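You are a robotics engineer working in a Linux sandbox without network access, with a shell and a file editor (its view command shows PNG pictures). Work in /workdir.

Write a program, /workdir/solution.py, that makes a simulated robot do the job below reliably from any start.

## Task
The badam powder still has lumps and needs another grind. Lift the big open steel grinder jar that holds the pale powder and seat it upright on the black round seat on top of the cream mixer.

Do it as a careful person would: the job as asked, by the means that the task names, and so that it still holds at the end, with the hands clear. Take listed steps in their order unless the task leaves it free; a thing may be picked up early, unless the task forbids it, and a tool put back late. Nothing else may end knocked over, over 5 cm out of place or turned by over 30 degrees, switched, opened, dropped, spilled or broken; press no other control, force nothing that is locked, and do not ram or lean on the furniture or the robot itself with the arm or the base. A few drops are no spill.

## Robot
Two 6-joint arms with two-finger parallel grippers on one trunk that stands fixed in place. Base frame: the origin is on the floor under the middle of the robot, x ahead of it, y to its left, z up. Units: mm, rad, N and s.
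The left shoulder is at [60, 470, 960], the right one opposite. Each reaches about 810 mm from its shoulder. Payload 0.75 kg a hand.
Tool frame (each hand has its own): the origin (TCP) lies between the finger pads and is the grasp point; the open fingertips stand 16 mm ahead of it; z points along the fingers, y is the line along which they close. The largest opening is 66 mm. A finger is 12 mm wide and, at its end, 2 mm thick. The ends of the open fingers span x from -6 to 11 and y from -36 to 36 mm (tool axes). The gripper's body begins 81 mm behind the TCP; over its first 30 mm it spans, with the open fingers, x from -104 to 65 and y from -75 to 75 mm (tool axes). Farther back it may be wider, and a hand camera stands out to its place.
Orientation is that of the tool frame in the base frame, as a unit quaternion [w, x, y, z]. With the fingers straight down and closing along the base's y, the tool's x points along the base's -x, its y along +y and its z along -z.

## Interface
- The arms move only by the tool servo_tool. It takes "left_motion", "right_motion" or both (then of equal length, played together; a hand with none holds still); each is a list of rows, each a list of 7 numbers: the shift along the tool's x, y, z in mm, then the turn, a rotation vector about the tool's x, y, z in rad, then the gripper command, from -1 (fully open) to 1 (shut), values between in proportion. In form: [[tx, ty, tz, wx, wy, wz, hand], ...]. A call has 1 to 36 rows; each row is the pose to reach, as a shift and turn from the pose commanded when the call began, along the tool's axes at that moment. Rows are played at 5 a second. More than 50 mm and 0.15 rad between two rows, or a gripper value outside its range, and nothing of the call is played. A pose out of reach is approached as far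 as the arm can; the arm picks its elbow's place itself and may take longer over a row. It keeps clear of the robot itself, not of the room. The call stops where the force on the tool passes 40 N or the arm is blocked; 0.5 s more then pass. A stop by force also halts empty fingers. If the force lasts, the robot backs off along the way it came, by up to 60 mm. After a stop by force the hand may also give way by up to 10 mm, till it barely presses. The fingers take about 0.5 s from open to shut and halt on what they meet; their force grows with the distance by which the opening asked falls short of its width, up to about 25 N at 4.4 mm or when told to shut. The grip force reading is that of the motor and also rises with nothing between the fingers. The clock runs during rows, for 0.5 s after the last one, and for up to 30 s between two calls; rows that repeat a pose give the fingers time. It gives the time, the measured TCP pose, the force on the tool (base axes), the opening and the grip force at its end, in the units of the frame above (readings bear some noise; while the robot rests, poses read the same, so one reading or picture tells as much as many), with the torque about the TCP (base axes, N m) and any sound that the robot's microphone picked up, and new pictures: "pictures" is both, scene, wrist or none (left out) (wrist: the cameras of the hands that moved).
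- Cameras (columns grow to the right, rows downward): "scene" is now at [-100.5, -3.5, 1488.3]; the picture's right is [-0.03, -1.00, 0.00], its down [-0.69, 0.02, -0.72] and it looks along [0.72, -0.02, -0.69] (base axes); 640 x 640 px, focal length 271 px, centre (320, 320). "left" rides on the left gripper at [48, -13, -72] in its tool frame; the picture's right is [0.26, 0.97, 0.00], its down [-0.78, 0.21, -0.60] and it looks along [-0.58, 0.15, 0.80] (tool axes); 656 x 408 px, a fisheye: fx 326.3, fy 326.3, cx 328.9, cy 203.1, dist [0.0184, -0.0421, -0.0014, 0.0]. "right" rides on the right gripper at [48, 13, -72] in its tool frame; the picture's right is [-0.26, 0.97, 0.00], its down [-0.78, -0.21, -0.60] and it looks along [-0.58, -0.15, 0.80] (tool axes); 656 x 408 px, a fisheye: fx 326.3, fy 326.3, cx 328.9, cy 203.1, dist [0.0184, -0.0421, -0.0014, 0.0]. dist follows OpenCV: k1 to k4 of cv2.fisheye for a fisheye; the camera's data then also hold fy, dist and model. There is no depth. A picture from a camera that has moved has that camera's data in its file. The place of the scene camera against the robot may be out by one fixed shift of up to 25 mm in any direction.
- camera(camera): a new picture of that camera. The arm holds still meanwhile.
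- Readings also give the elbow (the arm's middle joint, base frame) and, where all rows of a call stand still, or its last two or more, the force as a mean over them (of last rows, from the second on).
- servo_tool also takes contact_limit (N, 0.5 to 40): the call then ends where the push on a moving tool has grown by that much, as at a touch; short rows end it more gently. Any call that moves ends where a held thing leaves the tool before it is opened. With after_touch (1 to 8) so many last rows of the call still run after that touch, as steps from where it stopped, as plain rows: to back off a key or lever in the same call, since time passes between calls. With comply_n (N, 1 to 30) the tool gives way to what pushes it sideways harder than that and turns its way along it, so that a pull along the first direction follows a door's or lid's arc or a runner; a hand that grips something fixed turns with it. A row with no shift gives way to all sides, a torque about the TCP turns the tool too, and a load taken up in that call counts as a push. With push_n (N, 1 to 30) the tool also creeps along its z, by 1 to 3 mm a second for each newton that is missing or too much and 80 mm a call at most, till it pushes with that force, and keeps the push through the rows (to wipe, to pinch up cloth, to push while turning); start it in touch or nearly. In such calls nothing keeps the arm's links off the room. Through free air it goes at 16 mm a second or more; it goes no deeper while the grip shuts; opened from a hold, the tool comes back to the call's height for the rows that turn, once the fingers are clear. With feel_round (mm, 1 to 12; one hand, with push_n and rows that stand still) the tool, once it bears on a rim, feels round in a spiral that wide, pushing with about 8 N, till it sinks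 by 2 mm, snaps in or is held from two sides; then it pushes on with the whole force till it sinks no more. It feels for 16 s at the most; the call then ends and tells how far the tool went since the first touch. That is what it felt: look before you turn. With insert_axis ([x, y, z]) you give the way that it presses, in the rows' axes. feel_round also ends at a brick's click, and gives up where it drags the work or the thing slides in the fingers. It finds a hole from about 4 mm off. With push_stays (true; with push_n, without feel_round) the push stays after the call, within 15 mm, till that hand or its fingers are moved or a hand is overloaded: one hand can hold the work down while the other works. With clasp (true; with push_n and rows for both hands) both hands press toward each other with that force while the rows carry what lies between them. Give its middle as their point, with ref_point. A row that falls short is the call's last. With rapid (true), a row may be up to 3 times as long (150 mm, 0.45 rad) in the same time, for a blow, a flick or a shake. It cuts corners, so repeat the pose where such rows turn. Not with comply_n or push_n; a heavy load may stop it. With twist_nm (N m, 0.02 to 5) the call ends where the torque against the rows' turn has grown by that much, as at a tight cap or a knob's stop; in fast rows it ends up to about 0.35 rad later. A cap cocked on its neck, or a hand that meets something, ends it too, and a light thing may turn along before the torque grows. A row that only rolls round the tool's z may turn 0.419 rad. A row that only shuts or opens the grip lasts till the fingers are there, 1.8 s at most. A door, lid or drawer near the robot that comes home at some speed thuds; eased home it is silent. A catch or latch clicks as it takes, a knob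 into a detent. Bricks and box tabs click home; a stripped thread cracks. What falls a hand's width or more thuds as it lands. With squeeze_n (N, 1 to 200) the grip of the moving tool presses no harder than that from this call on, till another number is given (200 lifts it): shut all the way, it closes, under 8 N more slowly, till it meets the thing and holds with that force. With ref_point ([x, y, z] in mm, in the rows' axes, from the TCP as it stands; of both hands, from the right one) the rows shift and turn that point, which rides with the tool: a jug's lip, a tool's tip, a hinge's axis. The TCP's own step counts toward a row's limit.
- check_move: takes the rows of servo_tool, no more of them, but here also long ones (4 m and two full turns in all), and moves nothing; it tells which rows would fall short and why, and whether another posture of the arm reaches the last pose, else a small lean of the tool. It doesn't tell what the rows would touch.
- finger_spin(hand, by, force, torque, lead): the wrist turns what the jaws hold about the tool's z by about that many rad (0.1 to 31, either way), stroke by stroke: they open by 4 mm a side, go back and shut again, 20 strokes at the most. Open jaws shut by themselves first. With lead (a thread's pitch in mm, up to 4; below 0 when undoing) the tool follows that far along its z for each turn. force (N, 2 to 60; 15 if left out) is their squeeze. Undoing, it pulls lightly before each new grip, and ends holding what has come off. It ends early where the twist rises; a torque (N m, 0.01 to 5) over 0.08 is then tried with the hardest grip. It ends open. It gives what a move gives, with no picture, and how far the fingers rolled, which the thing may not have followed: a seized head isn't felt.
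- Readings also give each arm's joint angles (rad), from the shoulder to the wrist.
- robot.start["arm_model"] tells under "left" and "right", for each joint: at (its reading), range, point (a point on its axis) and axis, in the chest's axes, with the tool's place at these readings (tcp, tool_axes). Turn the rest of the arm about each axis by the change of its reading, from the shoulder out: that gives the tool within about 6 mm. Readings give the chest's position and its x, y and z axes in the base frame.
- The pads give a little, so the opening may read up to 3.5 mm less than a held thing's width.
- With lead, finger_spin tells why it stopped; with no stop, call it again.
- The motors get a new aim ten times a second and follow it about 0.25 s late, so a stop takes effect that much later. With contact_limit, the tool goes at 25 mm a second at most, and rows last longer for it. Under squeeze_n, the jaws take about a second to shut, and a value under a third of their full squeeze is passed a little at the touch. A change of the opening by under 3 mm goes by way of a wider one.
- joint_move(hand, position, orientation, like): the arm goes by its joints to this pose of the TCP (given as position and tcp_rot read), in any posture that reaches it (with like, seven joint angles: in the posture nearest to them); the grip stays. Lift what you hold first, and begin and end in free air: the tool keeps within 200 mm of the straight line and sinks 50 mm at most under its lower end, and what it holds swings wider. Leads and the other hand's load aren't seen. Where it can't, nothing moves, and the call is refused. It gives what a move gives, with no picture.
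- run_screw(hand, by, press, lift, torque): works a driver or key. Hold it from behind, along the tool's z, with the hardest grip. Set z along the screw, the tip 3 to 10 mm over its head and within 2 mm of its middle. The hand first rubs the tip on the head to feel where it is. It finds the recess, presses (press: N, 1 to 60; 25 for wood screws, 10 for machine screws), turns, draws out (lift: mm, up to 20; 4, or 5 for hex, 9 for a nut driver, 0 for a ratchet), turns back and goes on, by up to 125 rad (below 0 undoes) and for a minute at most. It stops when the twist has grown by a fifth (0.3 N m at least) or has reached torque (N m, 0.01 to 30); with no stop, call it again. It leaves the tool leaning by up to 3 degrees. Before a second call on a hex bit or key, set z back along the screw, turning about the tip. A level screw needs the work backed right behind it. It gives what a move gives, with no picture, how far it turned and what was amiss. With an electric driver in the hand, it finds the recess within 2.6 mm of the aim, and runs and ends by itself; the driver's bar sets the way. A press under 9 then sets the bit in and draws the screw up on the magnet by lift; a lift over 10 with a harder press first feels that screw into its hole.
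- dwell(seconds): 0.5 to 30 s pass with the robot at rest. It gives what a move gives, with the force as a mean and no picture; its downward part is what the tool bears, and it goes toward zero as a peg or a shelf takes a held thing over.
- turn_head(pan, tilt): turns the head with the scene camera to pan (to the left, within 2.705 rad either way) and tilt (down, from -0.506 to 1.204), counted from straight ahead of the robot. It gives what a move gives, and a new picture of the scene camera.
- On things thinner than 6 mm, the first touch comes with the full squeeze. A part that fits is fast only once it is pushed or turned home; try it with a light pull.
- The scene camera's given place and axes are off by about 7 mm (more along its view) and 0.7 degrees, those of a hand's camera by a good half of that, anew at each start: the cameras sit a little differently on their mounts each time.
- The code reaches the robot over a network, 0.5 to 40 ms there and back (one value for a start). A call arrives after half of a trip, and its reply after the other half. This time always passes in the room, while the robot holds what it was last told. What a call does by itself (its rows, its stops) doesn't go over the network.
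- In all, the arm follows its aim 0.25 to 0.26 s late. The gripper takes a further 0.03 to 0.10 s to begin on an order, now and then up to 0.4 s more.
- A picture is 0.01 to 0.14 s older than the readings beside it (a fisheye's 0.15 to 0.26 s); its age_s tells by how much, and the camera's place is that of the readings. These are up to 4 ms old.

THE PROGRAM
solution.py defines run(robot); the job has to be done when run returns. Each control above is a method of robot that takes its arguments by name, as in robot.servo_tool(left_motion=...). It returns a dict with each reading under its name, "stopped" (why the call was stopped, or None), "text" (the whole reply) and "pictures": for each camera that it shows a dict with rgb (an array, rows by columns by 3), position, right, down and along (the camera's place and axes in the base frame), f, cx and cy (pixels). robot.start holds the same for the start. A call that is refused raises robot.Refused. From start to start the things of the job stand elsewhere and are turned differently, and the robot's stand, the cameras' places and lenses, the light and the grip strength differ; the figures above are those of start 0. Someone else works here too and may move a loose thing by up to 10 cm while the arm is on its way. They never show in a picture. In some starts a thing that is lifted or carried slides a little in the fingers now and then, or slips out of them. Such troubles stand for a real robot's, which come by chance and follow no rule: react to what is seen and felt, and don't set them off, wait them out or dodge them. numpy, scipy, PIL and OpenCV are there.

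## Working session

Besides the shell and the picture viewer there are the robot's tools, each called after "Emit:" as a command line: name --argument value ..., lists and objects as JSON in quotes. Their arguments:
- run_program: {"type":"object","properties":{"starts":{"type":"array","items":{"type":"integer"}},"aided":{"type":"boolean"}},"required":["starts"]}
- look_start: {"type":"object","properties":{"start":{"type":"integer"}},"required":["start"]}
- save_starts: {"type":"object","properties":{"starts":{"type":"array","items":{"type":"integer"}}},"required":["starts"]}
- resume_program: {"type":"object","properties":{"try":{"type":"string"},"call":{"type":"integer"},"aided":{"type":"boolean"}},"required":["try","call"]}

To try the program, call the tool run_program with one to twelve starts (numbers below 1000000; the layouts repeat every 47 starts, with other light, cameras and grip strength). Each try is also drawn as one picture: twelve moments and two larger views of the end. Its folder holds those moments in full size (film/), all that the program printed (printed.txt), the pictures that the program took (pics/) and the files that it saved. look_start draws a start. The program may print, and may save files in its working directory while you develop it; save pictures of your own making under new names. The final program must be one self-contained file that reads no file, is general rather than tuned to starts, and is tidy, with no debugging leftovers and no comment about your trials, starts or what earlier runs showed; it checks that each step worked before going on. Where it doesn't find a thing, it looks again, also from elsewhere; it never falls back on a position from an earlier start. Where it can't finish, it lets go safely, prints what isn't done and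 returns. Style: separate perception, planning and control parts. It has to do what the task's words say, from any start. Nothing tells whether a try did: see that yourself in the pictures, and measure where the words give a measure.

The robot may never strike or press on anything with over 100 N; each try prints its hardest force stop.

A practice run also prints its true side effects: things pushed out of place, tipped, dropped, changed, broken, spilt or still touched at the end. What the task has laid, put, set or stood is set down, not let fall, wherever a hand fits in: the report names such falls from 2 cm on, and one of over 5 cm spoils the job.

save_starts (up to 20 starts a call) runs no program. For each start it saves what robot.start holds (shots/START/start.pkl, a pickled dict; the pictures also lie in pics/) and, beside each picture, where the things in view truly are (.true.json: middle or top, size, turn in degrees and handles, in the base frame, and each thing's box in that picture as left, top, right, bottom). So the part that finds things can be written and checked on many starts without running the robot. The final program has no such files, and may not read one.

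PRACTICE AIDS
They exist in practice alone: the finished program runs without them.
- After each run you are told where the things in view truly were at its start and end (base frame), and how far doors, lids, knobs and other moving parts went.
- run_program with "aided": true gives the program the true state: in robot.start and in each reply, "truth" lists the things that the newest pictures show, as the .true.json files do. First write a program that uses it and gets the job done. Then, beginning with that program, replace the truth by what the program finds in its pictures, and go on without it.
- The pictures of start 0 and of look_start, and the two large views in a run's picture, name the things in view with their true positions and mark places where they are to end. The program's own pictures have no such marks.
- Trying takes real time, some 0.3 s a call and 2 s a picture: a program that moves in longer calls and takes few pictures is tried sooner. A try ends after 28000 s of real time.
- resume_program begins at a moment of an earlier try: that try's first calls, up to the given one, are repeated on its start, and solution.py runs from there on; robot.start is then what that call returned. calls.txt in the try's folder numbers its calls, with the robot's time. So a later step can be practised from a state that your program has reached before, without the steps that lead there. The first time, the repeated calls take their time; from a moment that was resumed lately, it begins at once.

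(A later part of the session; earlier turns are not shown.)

View /workdir/v/l.png

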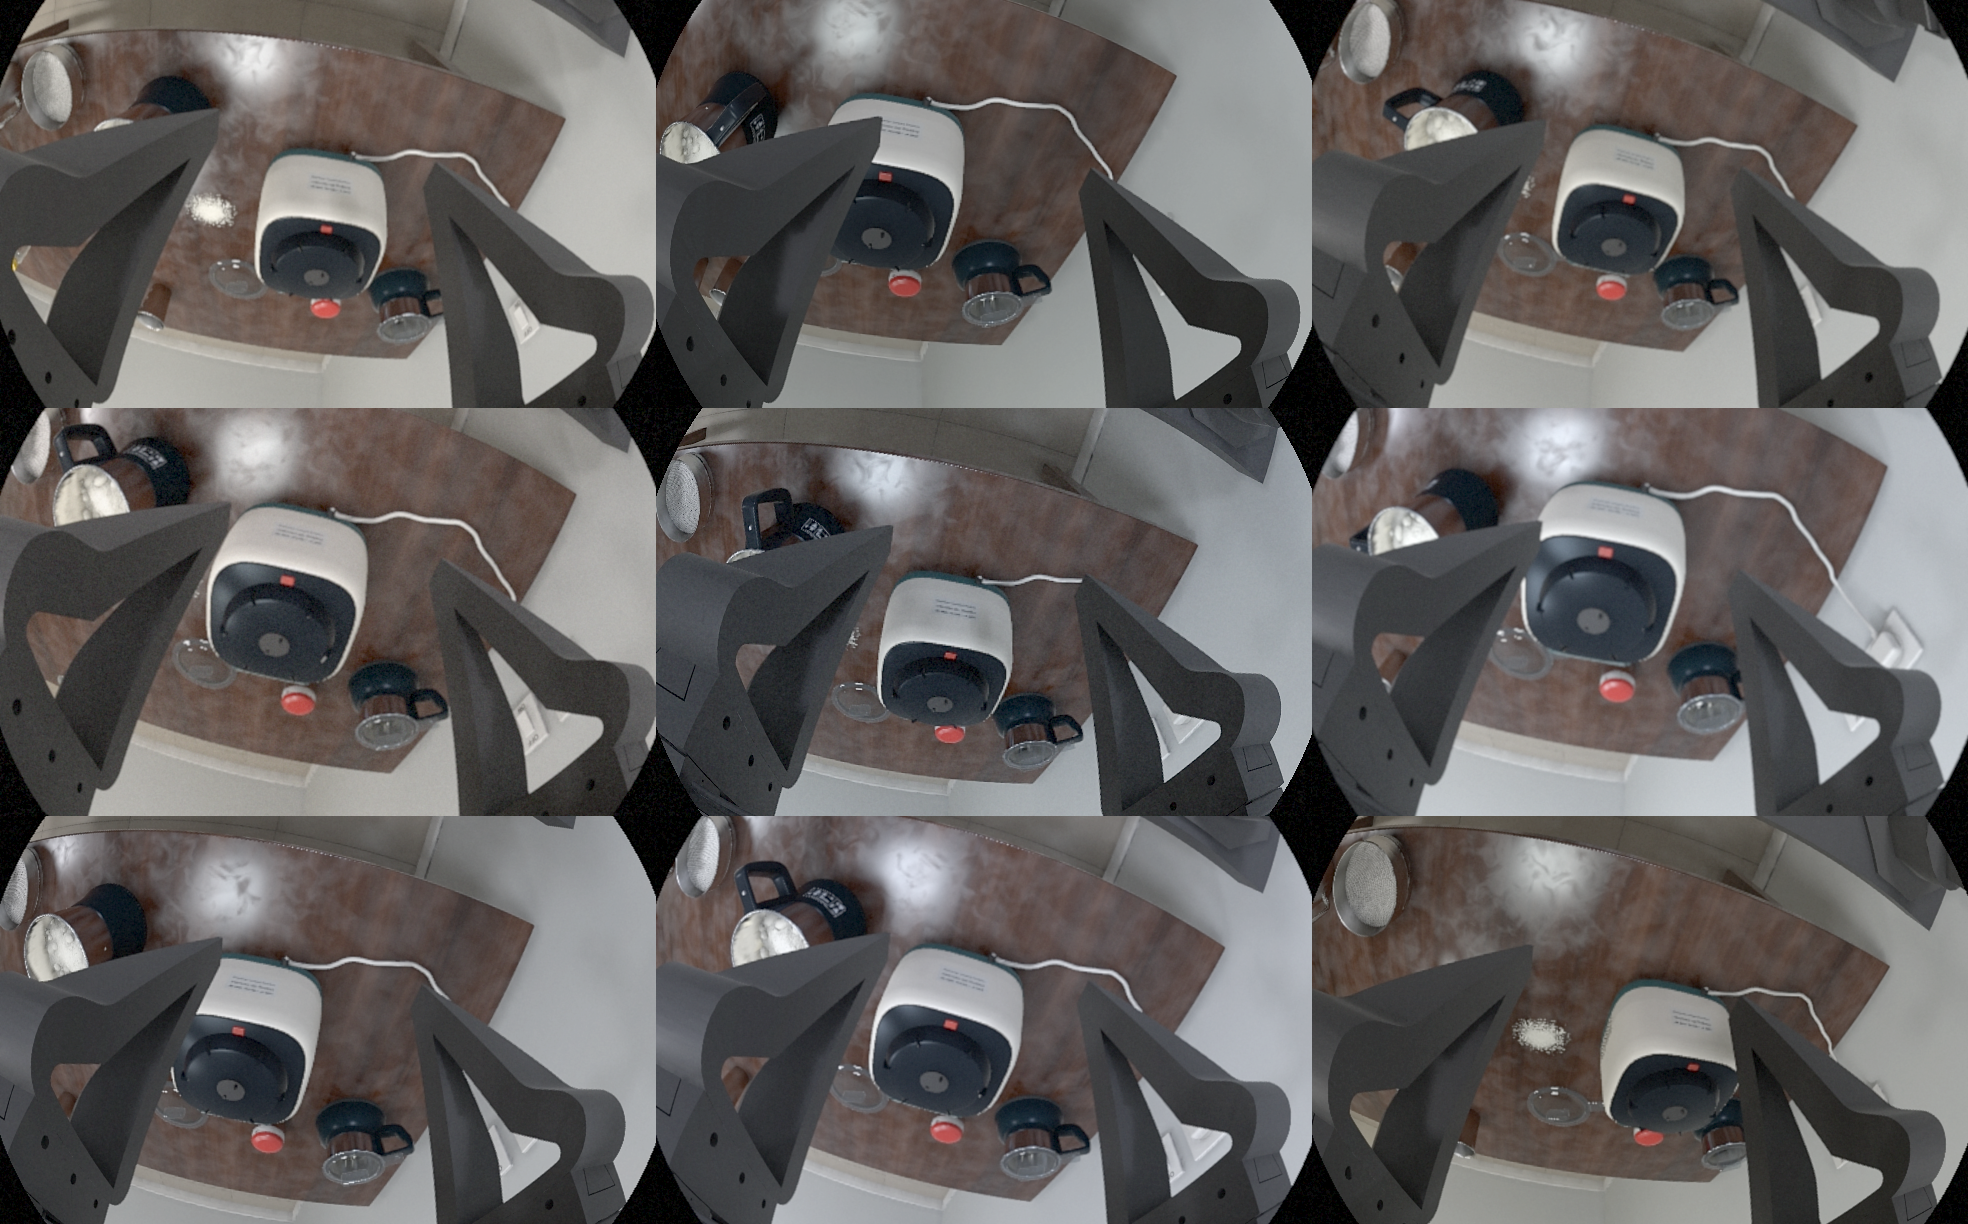

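View /workdir/v/r.png

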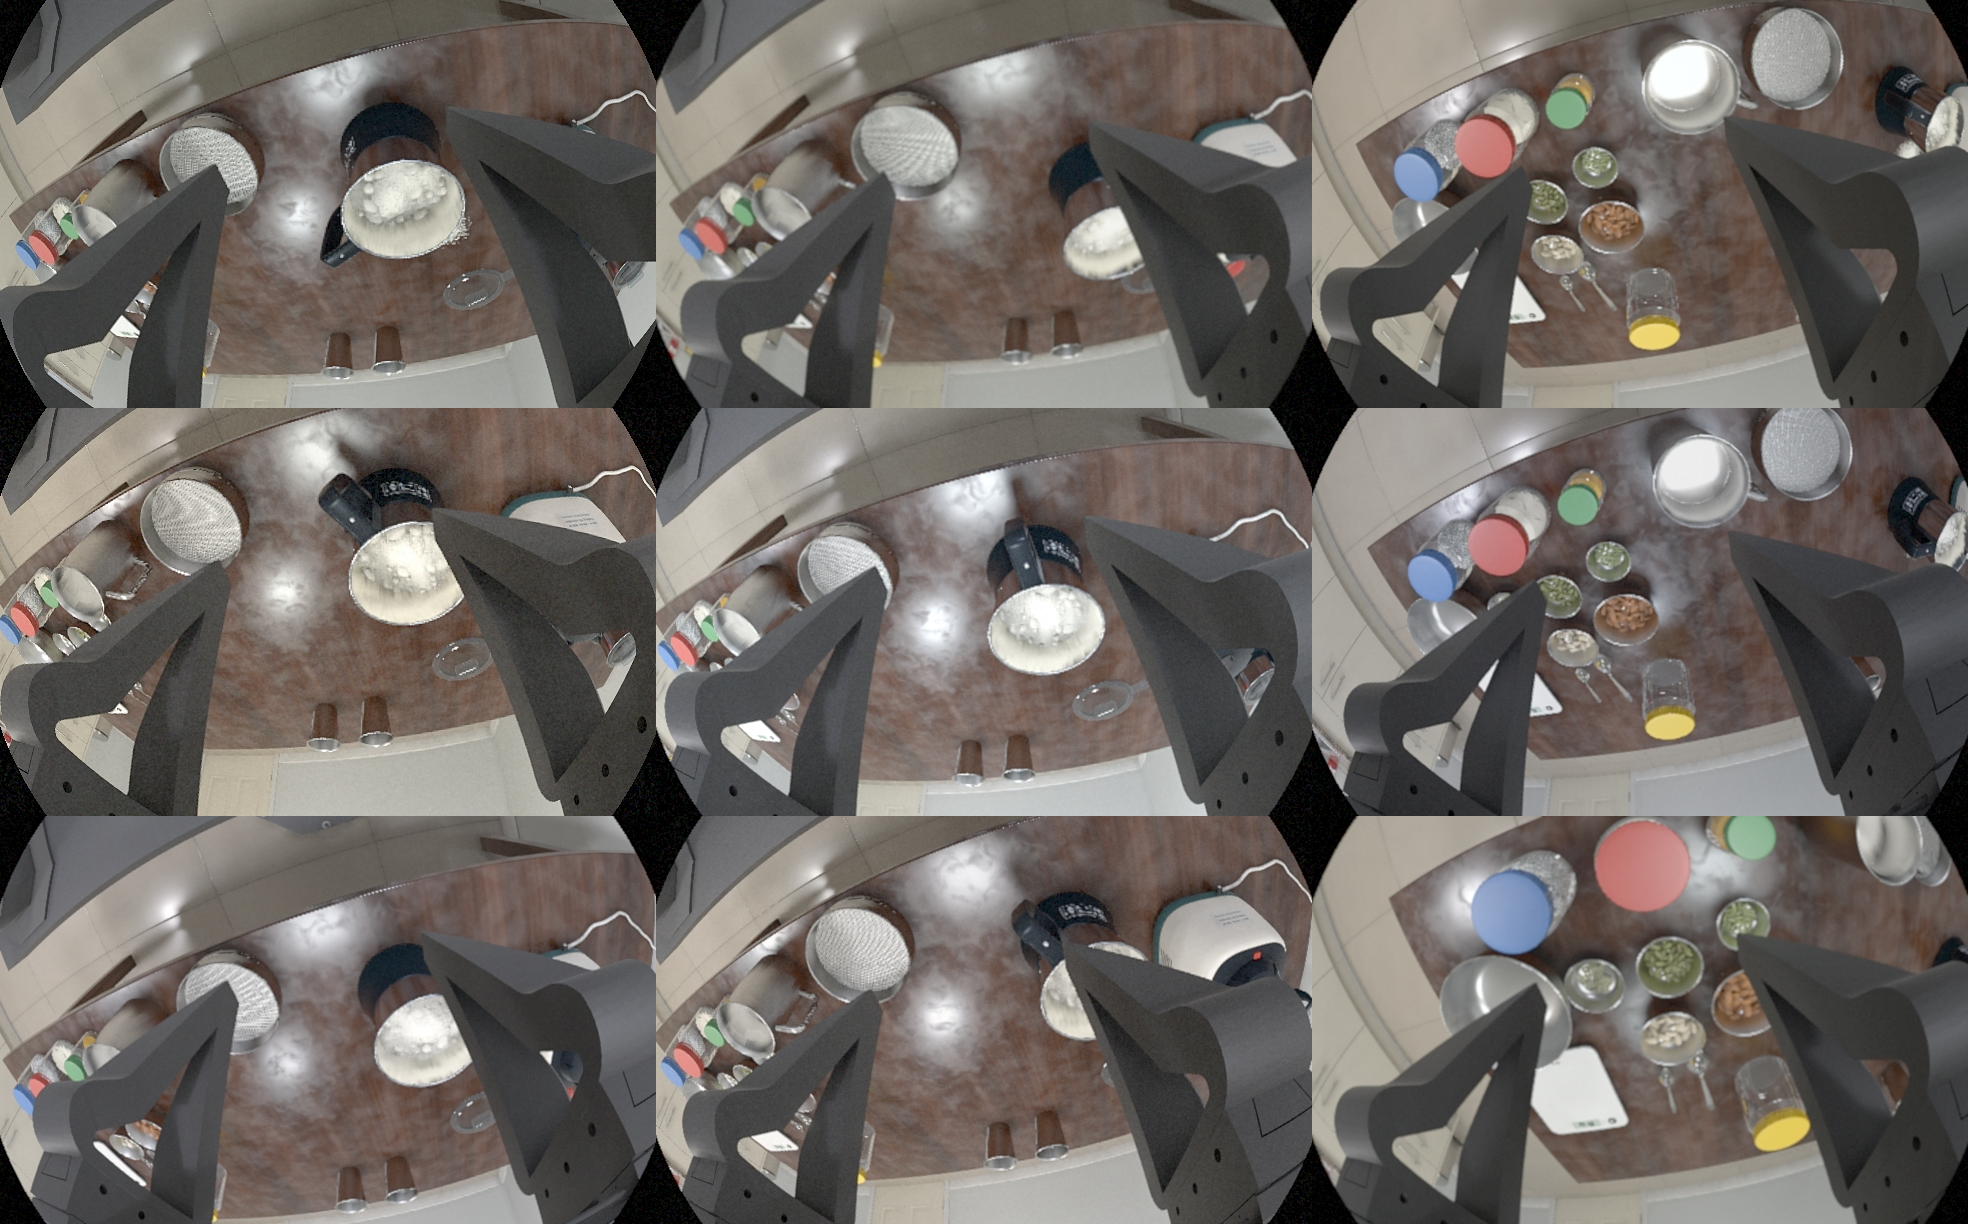

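```bash
cd /workdir; cat > dev/lib0.py <<'E'
import numpy as np, cv2, pickle, time
from scipy.spatial.transform import Rotation as Rot
np.set_printoptions(precision=3,suppress=True,linewidth=200)
def qR(q): return Rot.from_quat([q[1],q[2],q[3],q[0]]).as_matrix()
def Rq(R):
    q=Rot.from_matrix(R).as_quat(); return [float(q[3]),float(q[0]),float(q[1]),float(q[2])]
def rv(v): return Rot.from_rotvec(v).as_matrix()
def logR(R): return Rot.from_matrix(R).as_rotvec()
DOWN=np.diag([-1.,1,-1])
def toolR(yaw,lean,roll=0):
    "yaw: heading; lean: from straight down toward the heading"
    return rv([0,0,np.radians(yaw)])@rv([0,-np.radians(lean),0])@DOWN@rv([0,0,np.radians(roll)])
class Arm:
    def __init__(s,robot,hand,st):
        s.r=robot;s.h=hand;s.st=st;s.g=-1.
    def pose(s):
        d=s.st['last']; return np.array(d[s.h+'_position']),qR(d[s.h+'_tcp_rot'])
    def call(s,rows,**kw):
        kw.setdefault('pictures','none')
        d=s.r.servo_tool(**{s.h+'_motion':[[float(x) for x in r] for r in rows]},**kw)
        s.st['last']={**s.st['last'],**d}
        return d
    def move(s,p,R,step=30,astep=0.1,g=None,**kw):
        if g is not None: s.g=g
        while True:
            p0,R0=s.pose()
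            t=R0.T@(np.array(p,float)-p0); w=logR(R0.T@R)
            n=int(max(1,np.ceil(np.linalg.norm(t)/step),np.ceil(np.linalg.norm(w)/astep)))
            rows=[[*(t*k/n),*(w*k/n),s.g] for k in range(1,min(n,35)+1)]
            d=s.call(rows+[rows[-1]],**kw)
            if n<=35 or d['stopped']: break
        p1,R1=s.pose()
        print(s.h,'move',np.array(p),'err',p1-p,np.degrees(logR(R1@R.T)),'F',d[s.h+'_wrist_force'],d[s.h+'_wrist_torque'],'w',d[s.h+'_grip_width'],d['stopped'],'t',d['time'])
        return d
E
cat > dev/e1.py <<'E'
def run(robot):
    st={'last':dict(robot.start)}
    L=Arm(robot,'left',st);Rr=Arm(robot,'right',st)
    T={t['name']:t for t in robot.start['truth']}
    S=np.array(T['mixer jar seat']['top']);J=np.array(T['big grinder jar']['centre'])
    d=Rr.move([300,-300,1150],toolR(30,0))
    print(d['text']); print(d.keys())
    d=robot.camera(camera='scene'); print(d['text'])
    for p,R in [(S+[-120,40,150],toolR(-25,0)),(S+[-60,20,90],toolR(-25,0)),(S+[-40,20,70],toolR(-25,-10)),(S+[-150,60,60],toolR(-25,20)),(S+[-170,70,20],toolR(-25,40)),(S+[-170,70,100],toolR(-25,40))]:
        L.move(p,R); robot.camera(camera='left')
    L.move([330,300,1150],toolR(-25,0))
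    for p,R in [(J+[-110,-100,230],toolR(45,0)),(J+[-60,-60,150],toolR(45,0)),(J+[-130,-100,130],toolR(45,20)),(J+[-150,-100,60],toolR(35,40)),(J+[-150,-100,160],toolR(35,40))]:
        Rr.move(p,R); robot.camera(camera='right')
    d=robot.turn_head(pan=0.15,tilt=0.8); print(d['text'])
    print(robot.check_move(left_motion=[[0,0,-400,0,0,0,-1],[-500,0,0,0,0,0,-1]]))
E
cat dev/lib0.py dev/e1.py > solution.py
```

```text
(no output)
```

Emit:
run_program --starts '[0]' --aided true

```text
start 0: the program ran to its end; ended at 24 s after 27 calls; force stops 0; side effects: none; picture: runs/002_start0/film.png
truly, at the start (base frame, mm): big grinder jar middle [484.0, -57.0, 833.0], turned -60.0 degrees; mixer jar seat top [580.0, 220.0, 910.0], turned 90.0 degrees; mixer motor coupler middle [580.0, 220.0, 932.0], turned to -0.0 degrees (shut 0.0, open 360.0); mixer grinder middle [582.0, 220.0, 847.0], turned 90.0 degrees; flour sieve middle [415.0, -285.0, 784.0], turned 90.0 degrees
truly, at the end (base frame, mm): big grinder jar middle [484.0, -57.0, 833.0], turned -60.0 degrees; mixer jar seat top [580.0, 220.0, 910.0], turned 90.0 degrees; flour sieve middle [415.0, -285.0, 784.0], turned 90.0 degrees; mixer seat pin middle [512.0, 220.0, 910.0], slid to -0.0 (shut 0.0, open 3.0); steel milk jug middle [416.0, -441.0, 828.0], turned -120.0 degrees; mixer motor coupler middle [580.0, 220.0, 932.0], turned to -0.0 degrees (shut 0.0, open 360.0); mixer grinder middle [582.0, 220.0, 847.0], turned 90.0 degrees; mixer grinder plug middle [550.0, 608.0, 930.0], turned 0.0 degrees; mixer grinder cord middle [501.0, 468.0, 784.0]
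truly, parts that move: mixer motor coupler turns from 0 (shut) to 360 (open) degrees: -0 at the start, -0 to -0 on the way, -0 at the end; socket switch turns from -9 (shut) to 9 (open) degrees: 9 at the start, 9 to 9 on the way, 9 at the end; mixer seat pin slides from 0 (shut) to 3 (open) mm: -0 at the start, -0 to -0 on the way, -0 at the end; dial turns from 0 (shut) to 355 (open) degrees: 0 at the start, 0 to 0 on the way, 0 at the end
019, 0.221, 0.975, -0.003]
left_wrist_force: [-5.1, 4.2, -4.7]
left_wrist_torque: [-0.06, -0.18, 0.01]
left_grip_width: 66.0
left_grip_force: 0.0
left_joint angles: [0.56, -0.127, 0.0, 1.382, -0.005, 1.848, 0.112]
left_elbow: [78.1, 458.9, 1265.3]
right_position: [330.2, -158.1, 982.2]
right_tcp_rot: [0.315, -0.286, 0.899, 0.099]
right_wrist_force: [2.2, 2.7, -8.2]
right_wrist_torque: [0.26, -0.21, 0.14]
right_grip_width: 66.0
right_grip_force: 0.0
right_joint angles: [0.96, -0.126, 0.0, 2.135, -0.433, 0.531, 0.649]
right_elbow: [72.0, -453.1, 1265.0]
chest position: [-0.0, -0.1, 960.0]
chest axes: [[1.0, 0.0, 0.0], [0.0, 1.0, 0.0], [0.0, 0.0, 1.0]]
head pan, tilt: [0.148, 0.798]
{'stopped': None, 'text': 'left hand would fall short: row 1, 2 (row 1: joint 5 at its end (1 is at the shoulder); short by 317.0 mm and 0.0 rad; no clear posture reaches the last pose from here)', 'left hand would fall short': 'row 1, 2 (row 1: joint 5 at its end (1 is at the shoulder); short by 317.0 mm and 0.0 rad; no clear posture reaches the last pose from here)', 'truth': [{'name': 'big grinder jar', 'centre': [484.0, -57.0, 833.0], 'size': [193.0, 140.0, 146.0], 'yaw': -60.0, 'tilt': 0, 'foot_top_z': [760.0, 906.0], 'handles': [[527.0, -132.0, 862.0]]}, {'name': 'mixer jar seat', 'top': [580.0, 220.0, 910.0], 'size': [148.0, 148.0], 'yaw': 90.0}, {'name':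 'flour sieve', 'centre': [415.0, -285.0, 784.0], 'size': [151.0, 149.0, 47.0], 'yaw': 90.0, 'tilt': 0, 'foot_top_z': [760.0, 807.0]}, {'name': 'mixer seat pin', 'centre': [512.0, 220.0, 910.0], 'moves': 'slides', 'axis': [0.0, 0.0, -1.0], 'now': -0.0, 'shut_open': [0.0, 3.0]}, {'name': 'steel milk jug', 'centre': [416.0, -441.0, 828.0], 'size': [149.0, 101.0, 136.0], 'yaw': -120.0, 'tilt': 0, 'foot_top_z': [760.0, 896.0], 'handles': [[450.0, -382.0, 838.0]]}, {'name': 'mixer motor coupler', 'centre': [580.0, 220.0, 932.0], 'moves': 'turns', 'axis': [0.0, 0.0, 1.0], 'pivot': [580.0, 220.0, 932.0], 'now': -0.0, 'shut_open': [0.0, 360.0]}, {'name': 'mixer grinder', 'centre': [582.0, 220.0, 847.0], 'size': [190.0, 194.0, 173.0], 'yaw': 90.0, 'tilt': 0, 'foot_top_z': [760.0, 933.0]}, {'name': 'mixer grinder plug', 'centre': [550.0, 608.0, 930.0], 'size': [36.0, 40.0, 43.0], 'yaw': 0.0, 'tilt': 90, 'foot_top_z': [910.0, 950.0]}, {'name': 'mixer grinder cord', 'centre': [501.0, 468.0, 784.0], 'corners': [[476.0, 250.0, 782.0], [476.0, 250.0, 782.0], [555.0, 599.0, 821.0], [550.0, 597.0, 900.0]], 'top_z': 900.0}], 'pictures': {}}
```

```bash
cd /workdir; ls runs/* runs/002_start0/*; cat runs/002_start0/printed.txt | cut -c1-260 | grep -v '^left_\|^right_\|^chest'; cat runs/002_start0/calls.txt | head; python3 - <<'E'
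import cv2, numpy as np, glob
def g(im): return (255*(im/255.)**0.55).astype(np.uint8)
for c in ('left','right'):
    fs=sorted(glob.glob(f'runs/002_start0/pics/*_{c}.png'))
    ims=[g(cv2.imread(f)) for f in fs][-6:]
    while len(ims)%3: ims.append(ims[0]*0)
    cv2.imwrite(f'v/{c[0]}.png',np.vstack([np.hstack(ims[k:k+3]) for k in range(0,len(ims),3)]))
E
```

```text
runs/002_start0/calls.txt
runs/002_start0/film.png
runs/002_start0/printed.txt
runs/002_start0/solution.py

runs/002_start0:
calls.txt
film
film.png
pics
printed.txt
solution.py

runs/002_start0/film:
00_0s.png
01_3s.png
02_3s.png
03_10s.png
04_10s.png
05_15s.png
06_15s.png
07_20s.png
08_20s.png
09_24s.png
10_24s.png
11_24s.png

runs/002_start0/pics:
000_left.json
000_left.png
000_right.json
000_right.png
000_scene.json
000_scene.png
002_scene.json
002_scene.png
004_left.json
004_left.png
006_left.json
006_left.png
008_left.json
008_left.png
011_left.json
011_left.png
013_left.json
013_left.png
015_left.json
015_left.png
019_right.json
019_right.png
021_right.json
021_right.png
024_right.json
024_right.png
026_right.json
026_right.png
028_right.json
028_right.png
029_scene.json
029_scene.png
right move [ 300 -300 1150] err [ 2.1  2.4 -3.9] [ 0.243  0.421 -0.344] F [11.2, 8.9, 7.5] [0.15, -0.36, -0.09] w 66.0 None t 2.6
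time: 2.6
right joints allow a turn about the tool's z of: [2.967, -3.142]
head pan, tilt: [-0.033, 0.759]
dict_keys(['stopped', 'text', 'time', 'left_position', 'left_tcp_rot', 'left_wrist_force', 'left_wrist_torque', 'left_grip_width', 'left_grip_force', 'left_joint angles', 'left_elbow', 'right_position', 'right_tcp_rot', 'right_wrist_force', 'right_wrist_torque
taken
left move [ 460.  260. 1060.] err [-4.  -0.2  2.9] [0.05  0.224 0.178] F [-15.6, 6.8, -7.0] [0.24, 0.32, 0.04] w 66.0 None t 4.8
left move [ 520.  240. 1000.] err [ 0.  -1.6  0.2] [ 0.05   0.224 -0.405] F [-20.4, 9.4, -5.2] [0.22, 0.35, 0.02] w 66.0 None t 6.3
left move [540. 240. 980.] err [ 0.1 -0.2 -9. ] [0.042 0.571 0.185] F [0.6, -0.9, 1.3] [0.04, 0.38, -0.01] w 66.0 None t 7.4
left move [430. 280. 970.] err [ 4.1  1.4 -4.6] [0.15  0.386 0.026] F [14.4, -6.3, 0.7] [0.13, 0.39, 0.01] w 66.0 None t 9.5
left move [410. 290. 930.] err [ 0.  -0.1  1.7] [-0.134 -0.368  0.14 ] F [13.3, -5.2, -3.8] [0.18, 0.4, 0.12] w 66.0 None t 11.1
left move [ 410.  290. 1010.] err [-1.5  0.6 -2.9] [0.326 0.533 0.113] F [2.9, -1.1, -9.5] [-0.11, -0.32, -0.04] w 66.0 None t 12.4
left move [ 330  300 1150] err [-3.6  5.1  7.9] [-0.807 -2.052 -0.431] F [-9.9, 7.1, -11.6] [-0.12, -0.38, -0.01] w 66.0 None t 14.5
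right move [ 374. -157. 1063.] err [-4.7 -4.3  8.2] [ 0.263 -0.635  0.178] F [-12.0, -13.1, -7.7] [-0.21, 0.3, 0.0] w 66.0 None t 16.6
right move [ 424. -117.  983.] err [0.5 0.9 0.2] [ 0.044 -0.106  0.178] F [-16.3, -14.1, -4.6] [-0.35, 0.22, -0.03] w 66.0 None t 18.2
right move [ 354. -157.  963.] err [  3.5   1.5 -10.6] [-1.056  1.126  0.142] F [12.4, 12.4, 0.0] [-0.26, 0.34, 0.01] w 66.0 None t 19.7
right move [ 334. -157.  893.] err [1.9 1.9 8.2] [ 0.85  -1.197 -0.527] F [4.5, 5.9, 1.8] [-0.25, -0.08, -0.3] w 66.0 None t 21.5
right move [ 334. -157.  993.] err [ -3.9  -1.6 -11.6] [-0.989  0.954  0.2  ] F [1.2, 1.0, -9.9] [0.24, -0.2, 0.16] w 66.0 None t 23.0
time: 24.2
head pan, tilt: [0.148, 0.798]
{'stopped': None, 'text': 'left hand would fall short: row 1, 2 (row 1: joint 5 at its end (1 is at the shoulder); short by 317.0 mm and 0.0 rad; no clear posture reaches the last pose from here)', 'left hand would fall short': 'row 1, 2 (row 1: joint 5 at its
1 2.6 s servo_tool
2 2.6 s camera
3 4.8 s servo_tool
4 4.8 s camera
5 6.3 s servo_tool
6 6.3 s camera
7 7.4 s servo_tool
8 7.5 s camera
9 9.5 s servo_tool
10 9.5 s camera
```

View /workdir/v/l.png

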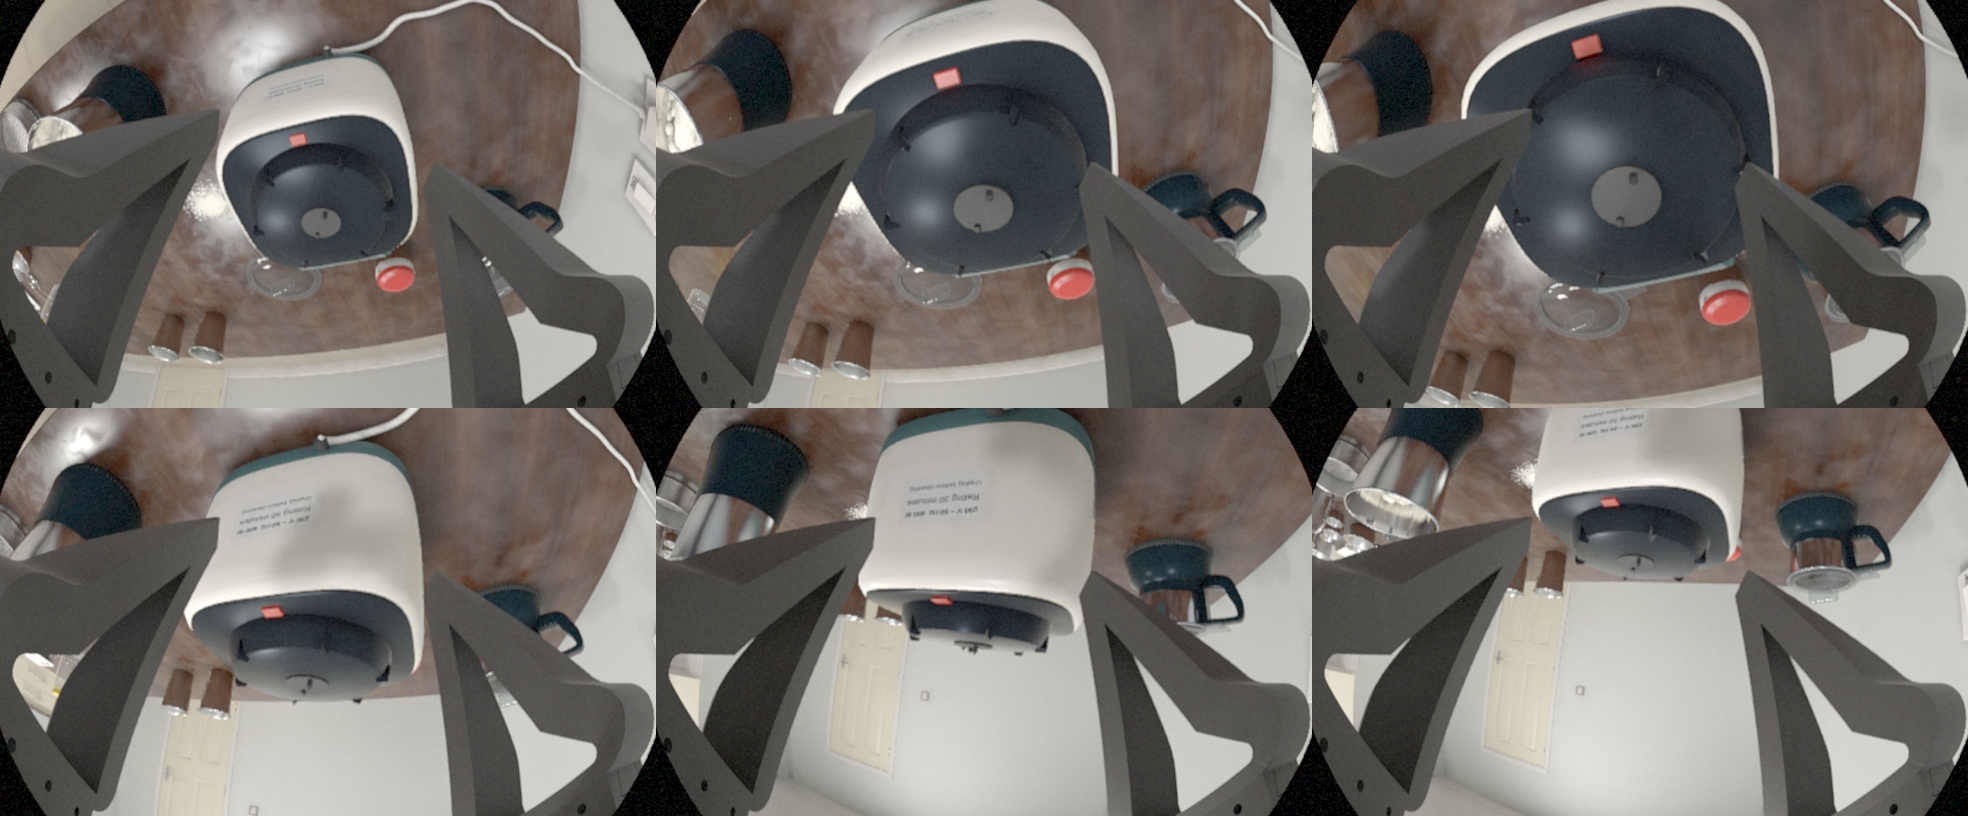

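View /workdir/v/r.png

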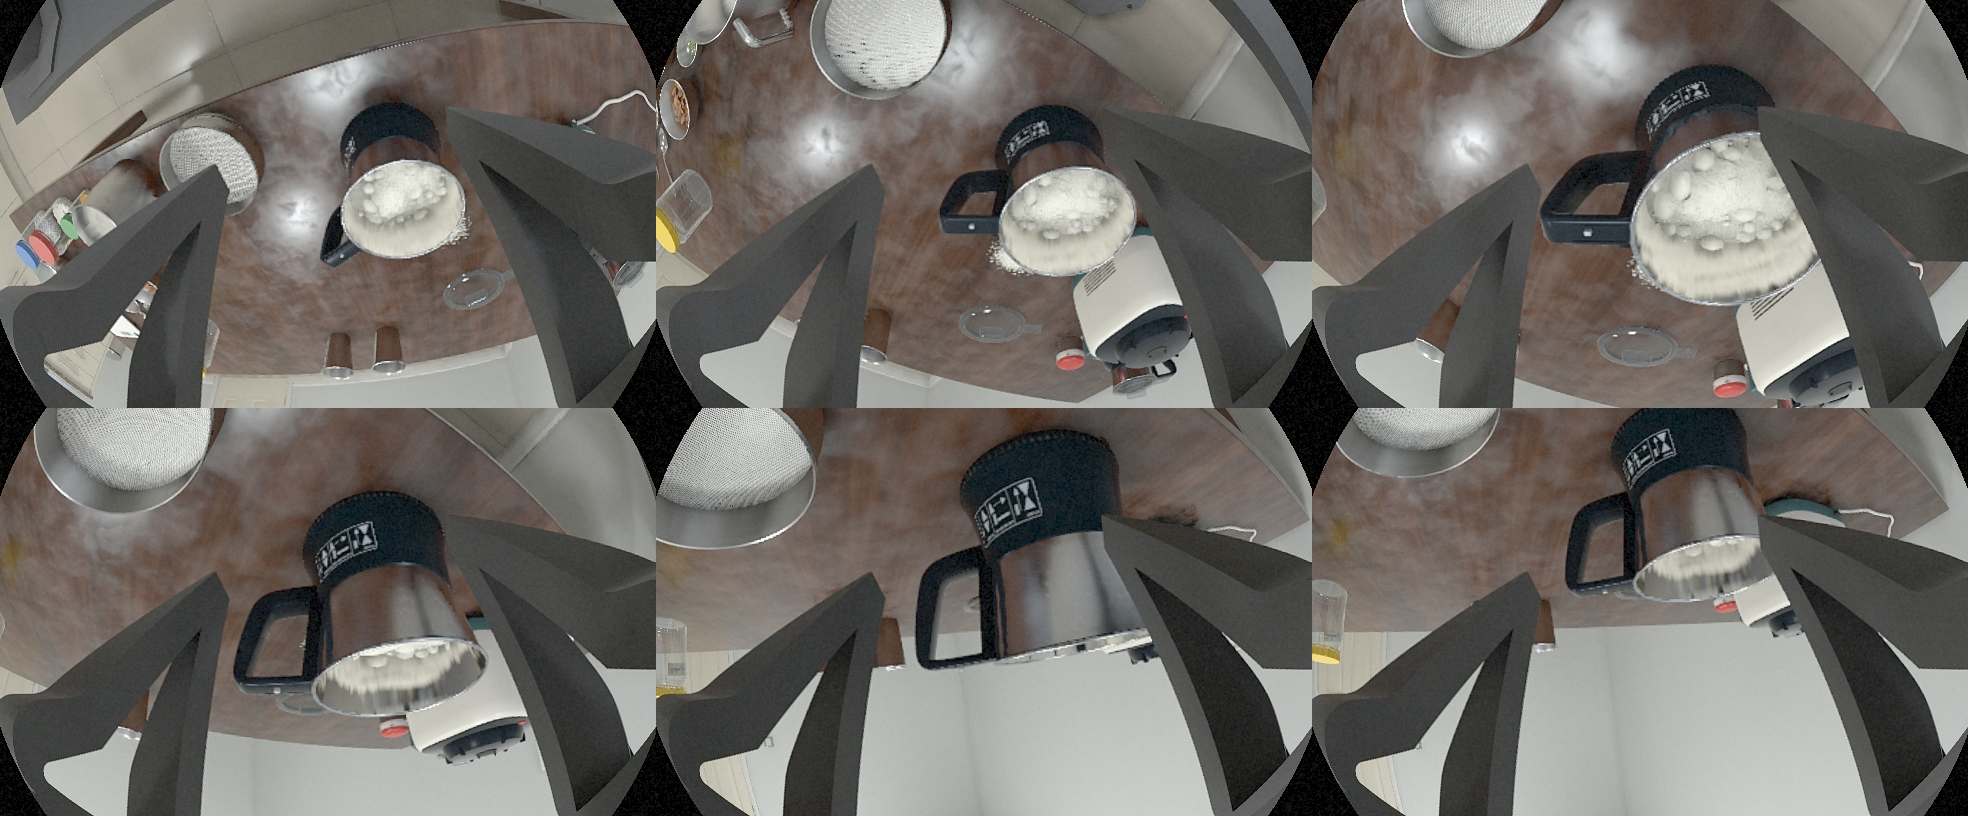

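View /workdir/runs/002_start0/film.png

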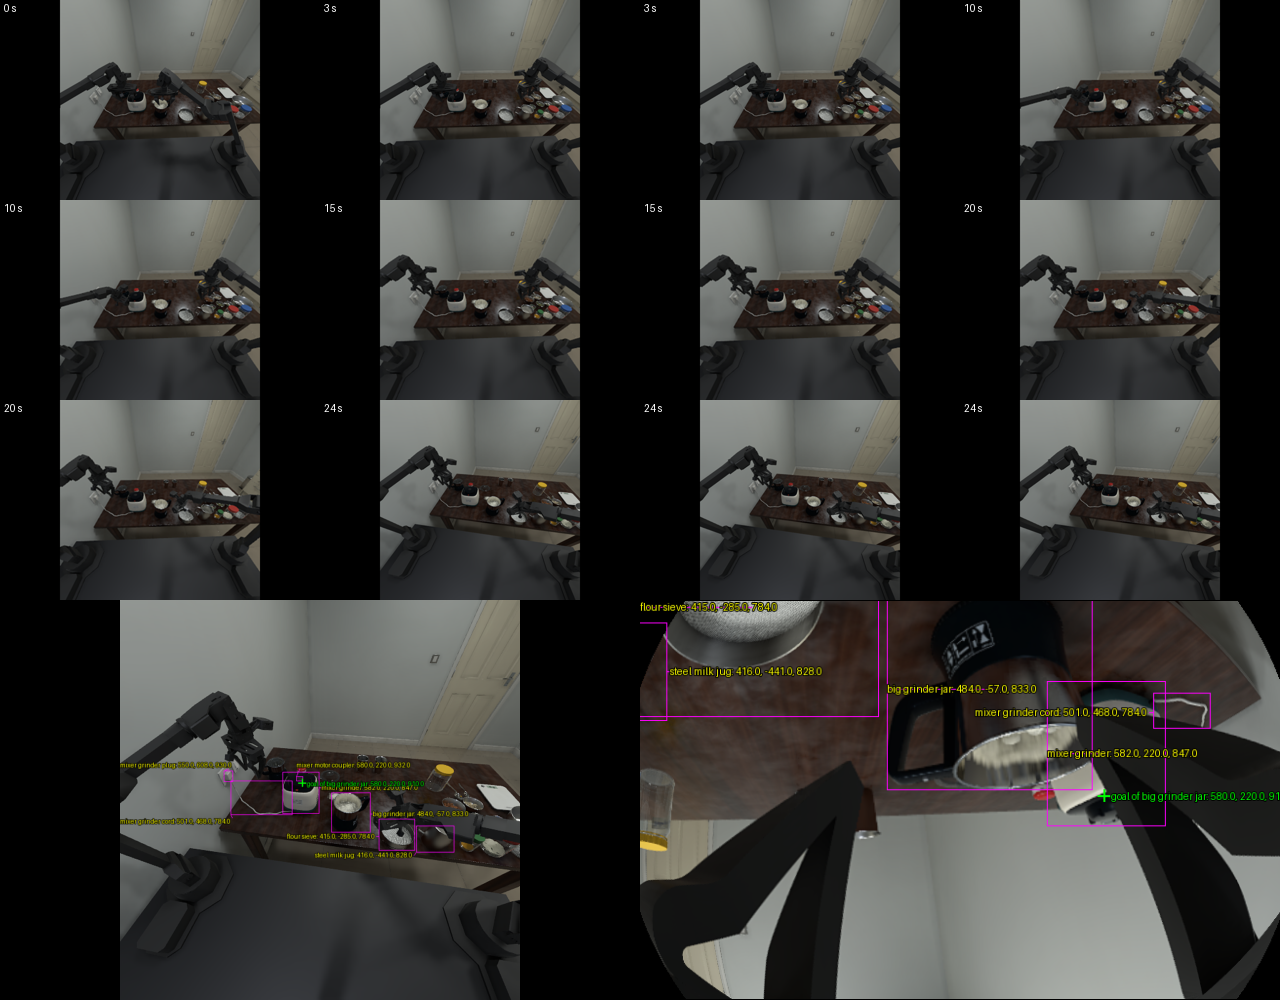

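```bash
cd /workdir; cat > dev/cam.py <<'E'
import numpy as np, cv2, json
from scipy.spatial.transform import Rotation as Rot
np.set_printoptions(precision=3,suppress=True,linewidth=200)
def load(f):
    f=f.replace('.png','')
    d=json.load(open(f+'.json')); d['rgb']=cv2.imread(f+'.png')[...,::-1].copy(); return d
def gam(im,g=0.55): return (255*(im/255.)**g).astype(np.uint8)
class Cam:
    def __init__(s,d):
        s.rgb=d['rgb']; s.p=np.array(d['position'],float)
        R=np.array([d['right'],d['down'],d['along']],float).T
        u,_,v=np.linalg.svd(R); s.R=u@v
        s.f=d['f']; s.c=np.array([d['cx'],d['cy']]); s.k=d.get('dist')
    def pc(s,X):
        X=np.asarray(X,float)
        if s.k is None: return X[...,:2]/X[...,2:]*s.f+s.c
        r=np.hypot(X[...,0],X[...,1])+1e-9; t=np.arctan2(r,X[...,2]); k=s.k
        td=t*(1+k[0]*t**2+k[1]*t**4+k[2]*t**6+k[3]*t**8)
        return X[...,:2]*(td/r)[...,None]*s.f+s.c
    def proj(s,P): return s.pc((np.asarray(P,float)-s.p)@s.R)
    def rayc(s,uv):
        m=(np.asarray(uv,float)-s.c)/s.f
        if s.k is None:
            v=np.concatenate([m,np.ones_like(m[...,:1])],-1); return v/np.linalg.norm(v,axis=-1,keepdims=True)
        td=np.linalg.norm(m,axis=-1)+1e-9; t=td.copy(); k=s.k
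        for _ in range(20): t=td/(1+k[0]*t**2+k[1]*t**4+k[2]*t**6+k[3]*t**8)
        return np.concatenate([m*(np.sin(t)/td)[...,None],np.cos(t)[...,None]],-1)
    def ray(s,uv): return s.rayc(uv)@s.R.T
    def onz(s,uv,z):
        r=s.ray(uv); return s.p+r*((z-s.p[2])/r[...,2:])
def zoom(f,box,k,out,g=0.5,grid=20,pts=None):
    im=gam(cv2.imread(f),g)[box[1]:box[3],box[0]:box[2]]
    im=cv2.resize(im,None,fx=k,fy=k,interpolation=cv2.INTER_CUBIC)
    for x in range((box[0]//grid+1)*grid,box[2],grid):
        X=int((x-box[0]+.5)*k); cv2.line(im,(X,0),(X,8),(0,255,255)); cv2.putText(im,str(x),(X-12,20),0,.4,(0,255,255))
    for y in range((box[1]//grid+1)*grid,box[3],grid):
        Y=int((y-box[1]+.5)*k); cv2.line(im,(0,Y),(8,Y),(0,255,255)); cv2.putText(im,str(y),(10,Y+4),0,.4,(0,255,255))
    if pts is not None:
        for p in pts: cv2.circle(im,(int((p[0]-box[0]+.5)*k),int((p[1]-box[1]+.5)*k)),1,(0,255,0),-1)
    if out: cv2.imwrite(out,im)
    return im
E
python3 - <<'E'
import sys; sys.path.insert(0,'dev')
from cam import *
P='runs/002_start0/pics/'
a=zoom(P+'026_right.png',(240,0,520,280),3,None)
b=zoom(P+'021_right.png',(220,40,520,320),3,None)
cv2.imwrite('v/a.png',np.hstack([a,b]))
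a=zoom(P+'013_left.png',(190,150,440,270),4,None)
b=zoom(P+'011_left.png',(180,170,430,310),4,None)
c=zoom(P+'006_left.png',(190,40,440,290),4,None)
cv2.imwrite('v/b.png',np.hstack([np.vstack([a,b])[:1000],c]))
c=Cam(load(P+'002_scene'))
t=np.linspace(0,6.28,60)
def circ(c0,r): return np.array(c0)+r*np.c_[np.cos(t),np.sin(t),0*t]
pts=np.vstack([c.proj(circ([484,-57,906],57)),c.proj(circ([484,-57,760],70)),c.proj(circ([580,220,910],74)),c.proj([[580,220,932],[512,220,910],[527,-132,862]])])
zoom(P+'002_scene.png',(200,280,380,400),8,'v/c.png',pts=pts)
E
```

```text
(no output)
```

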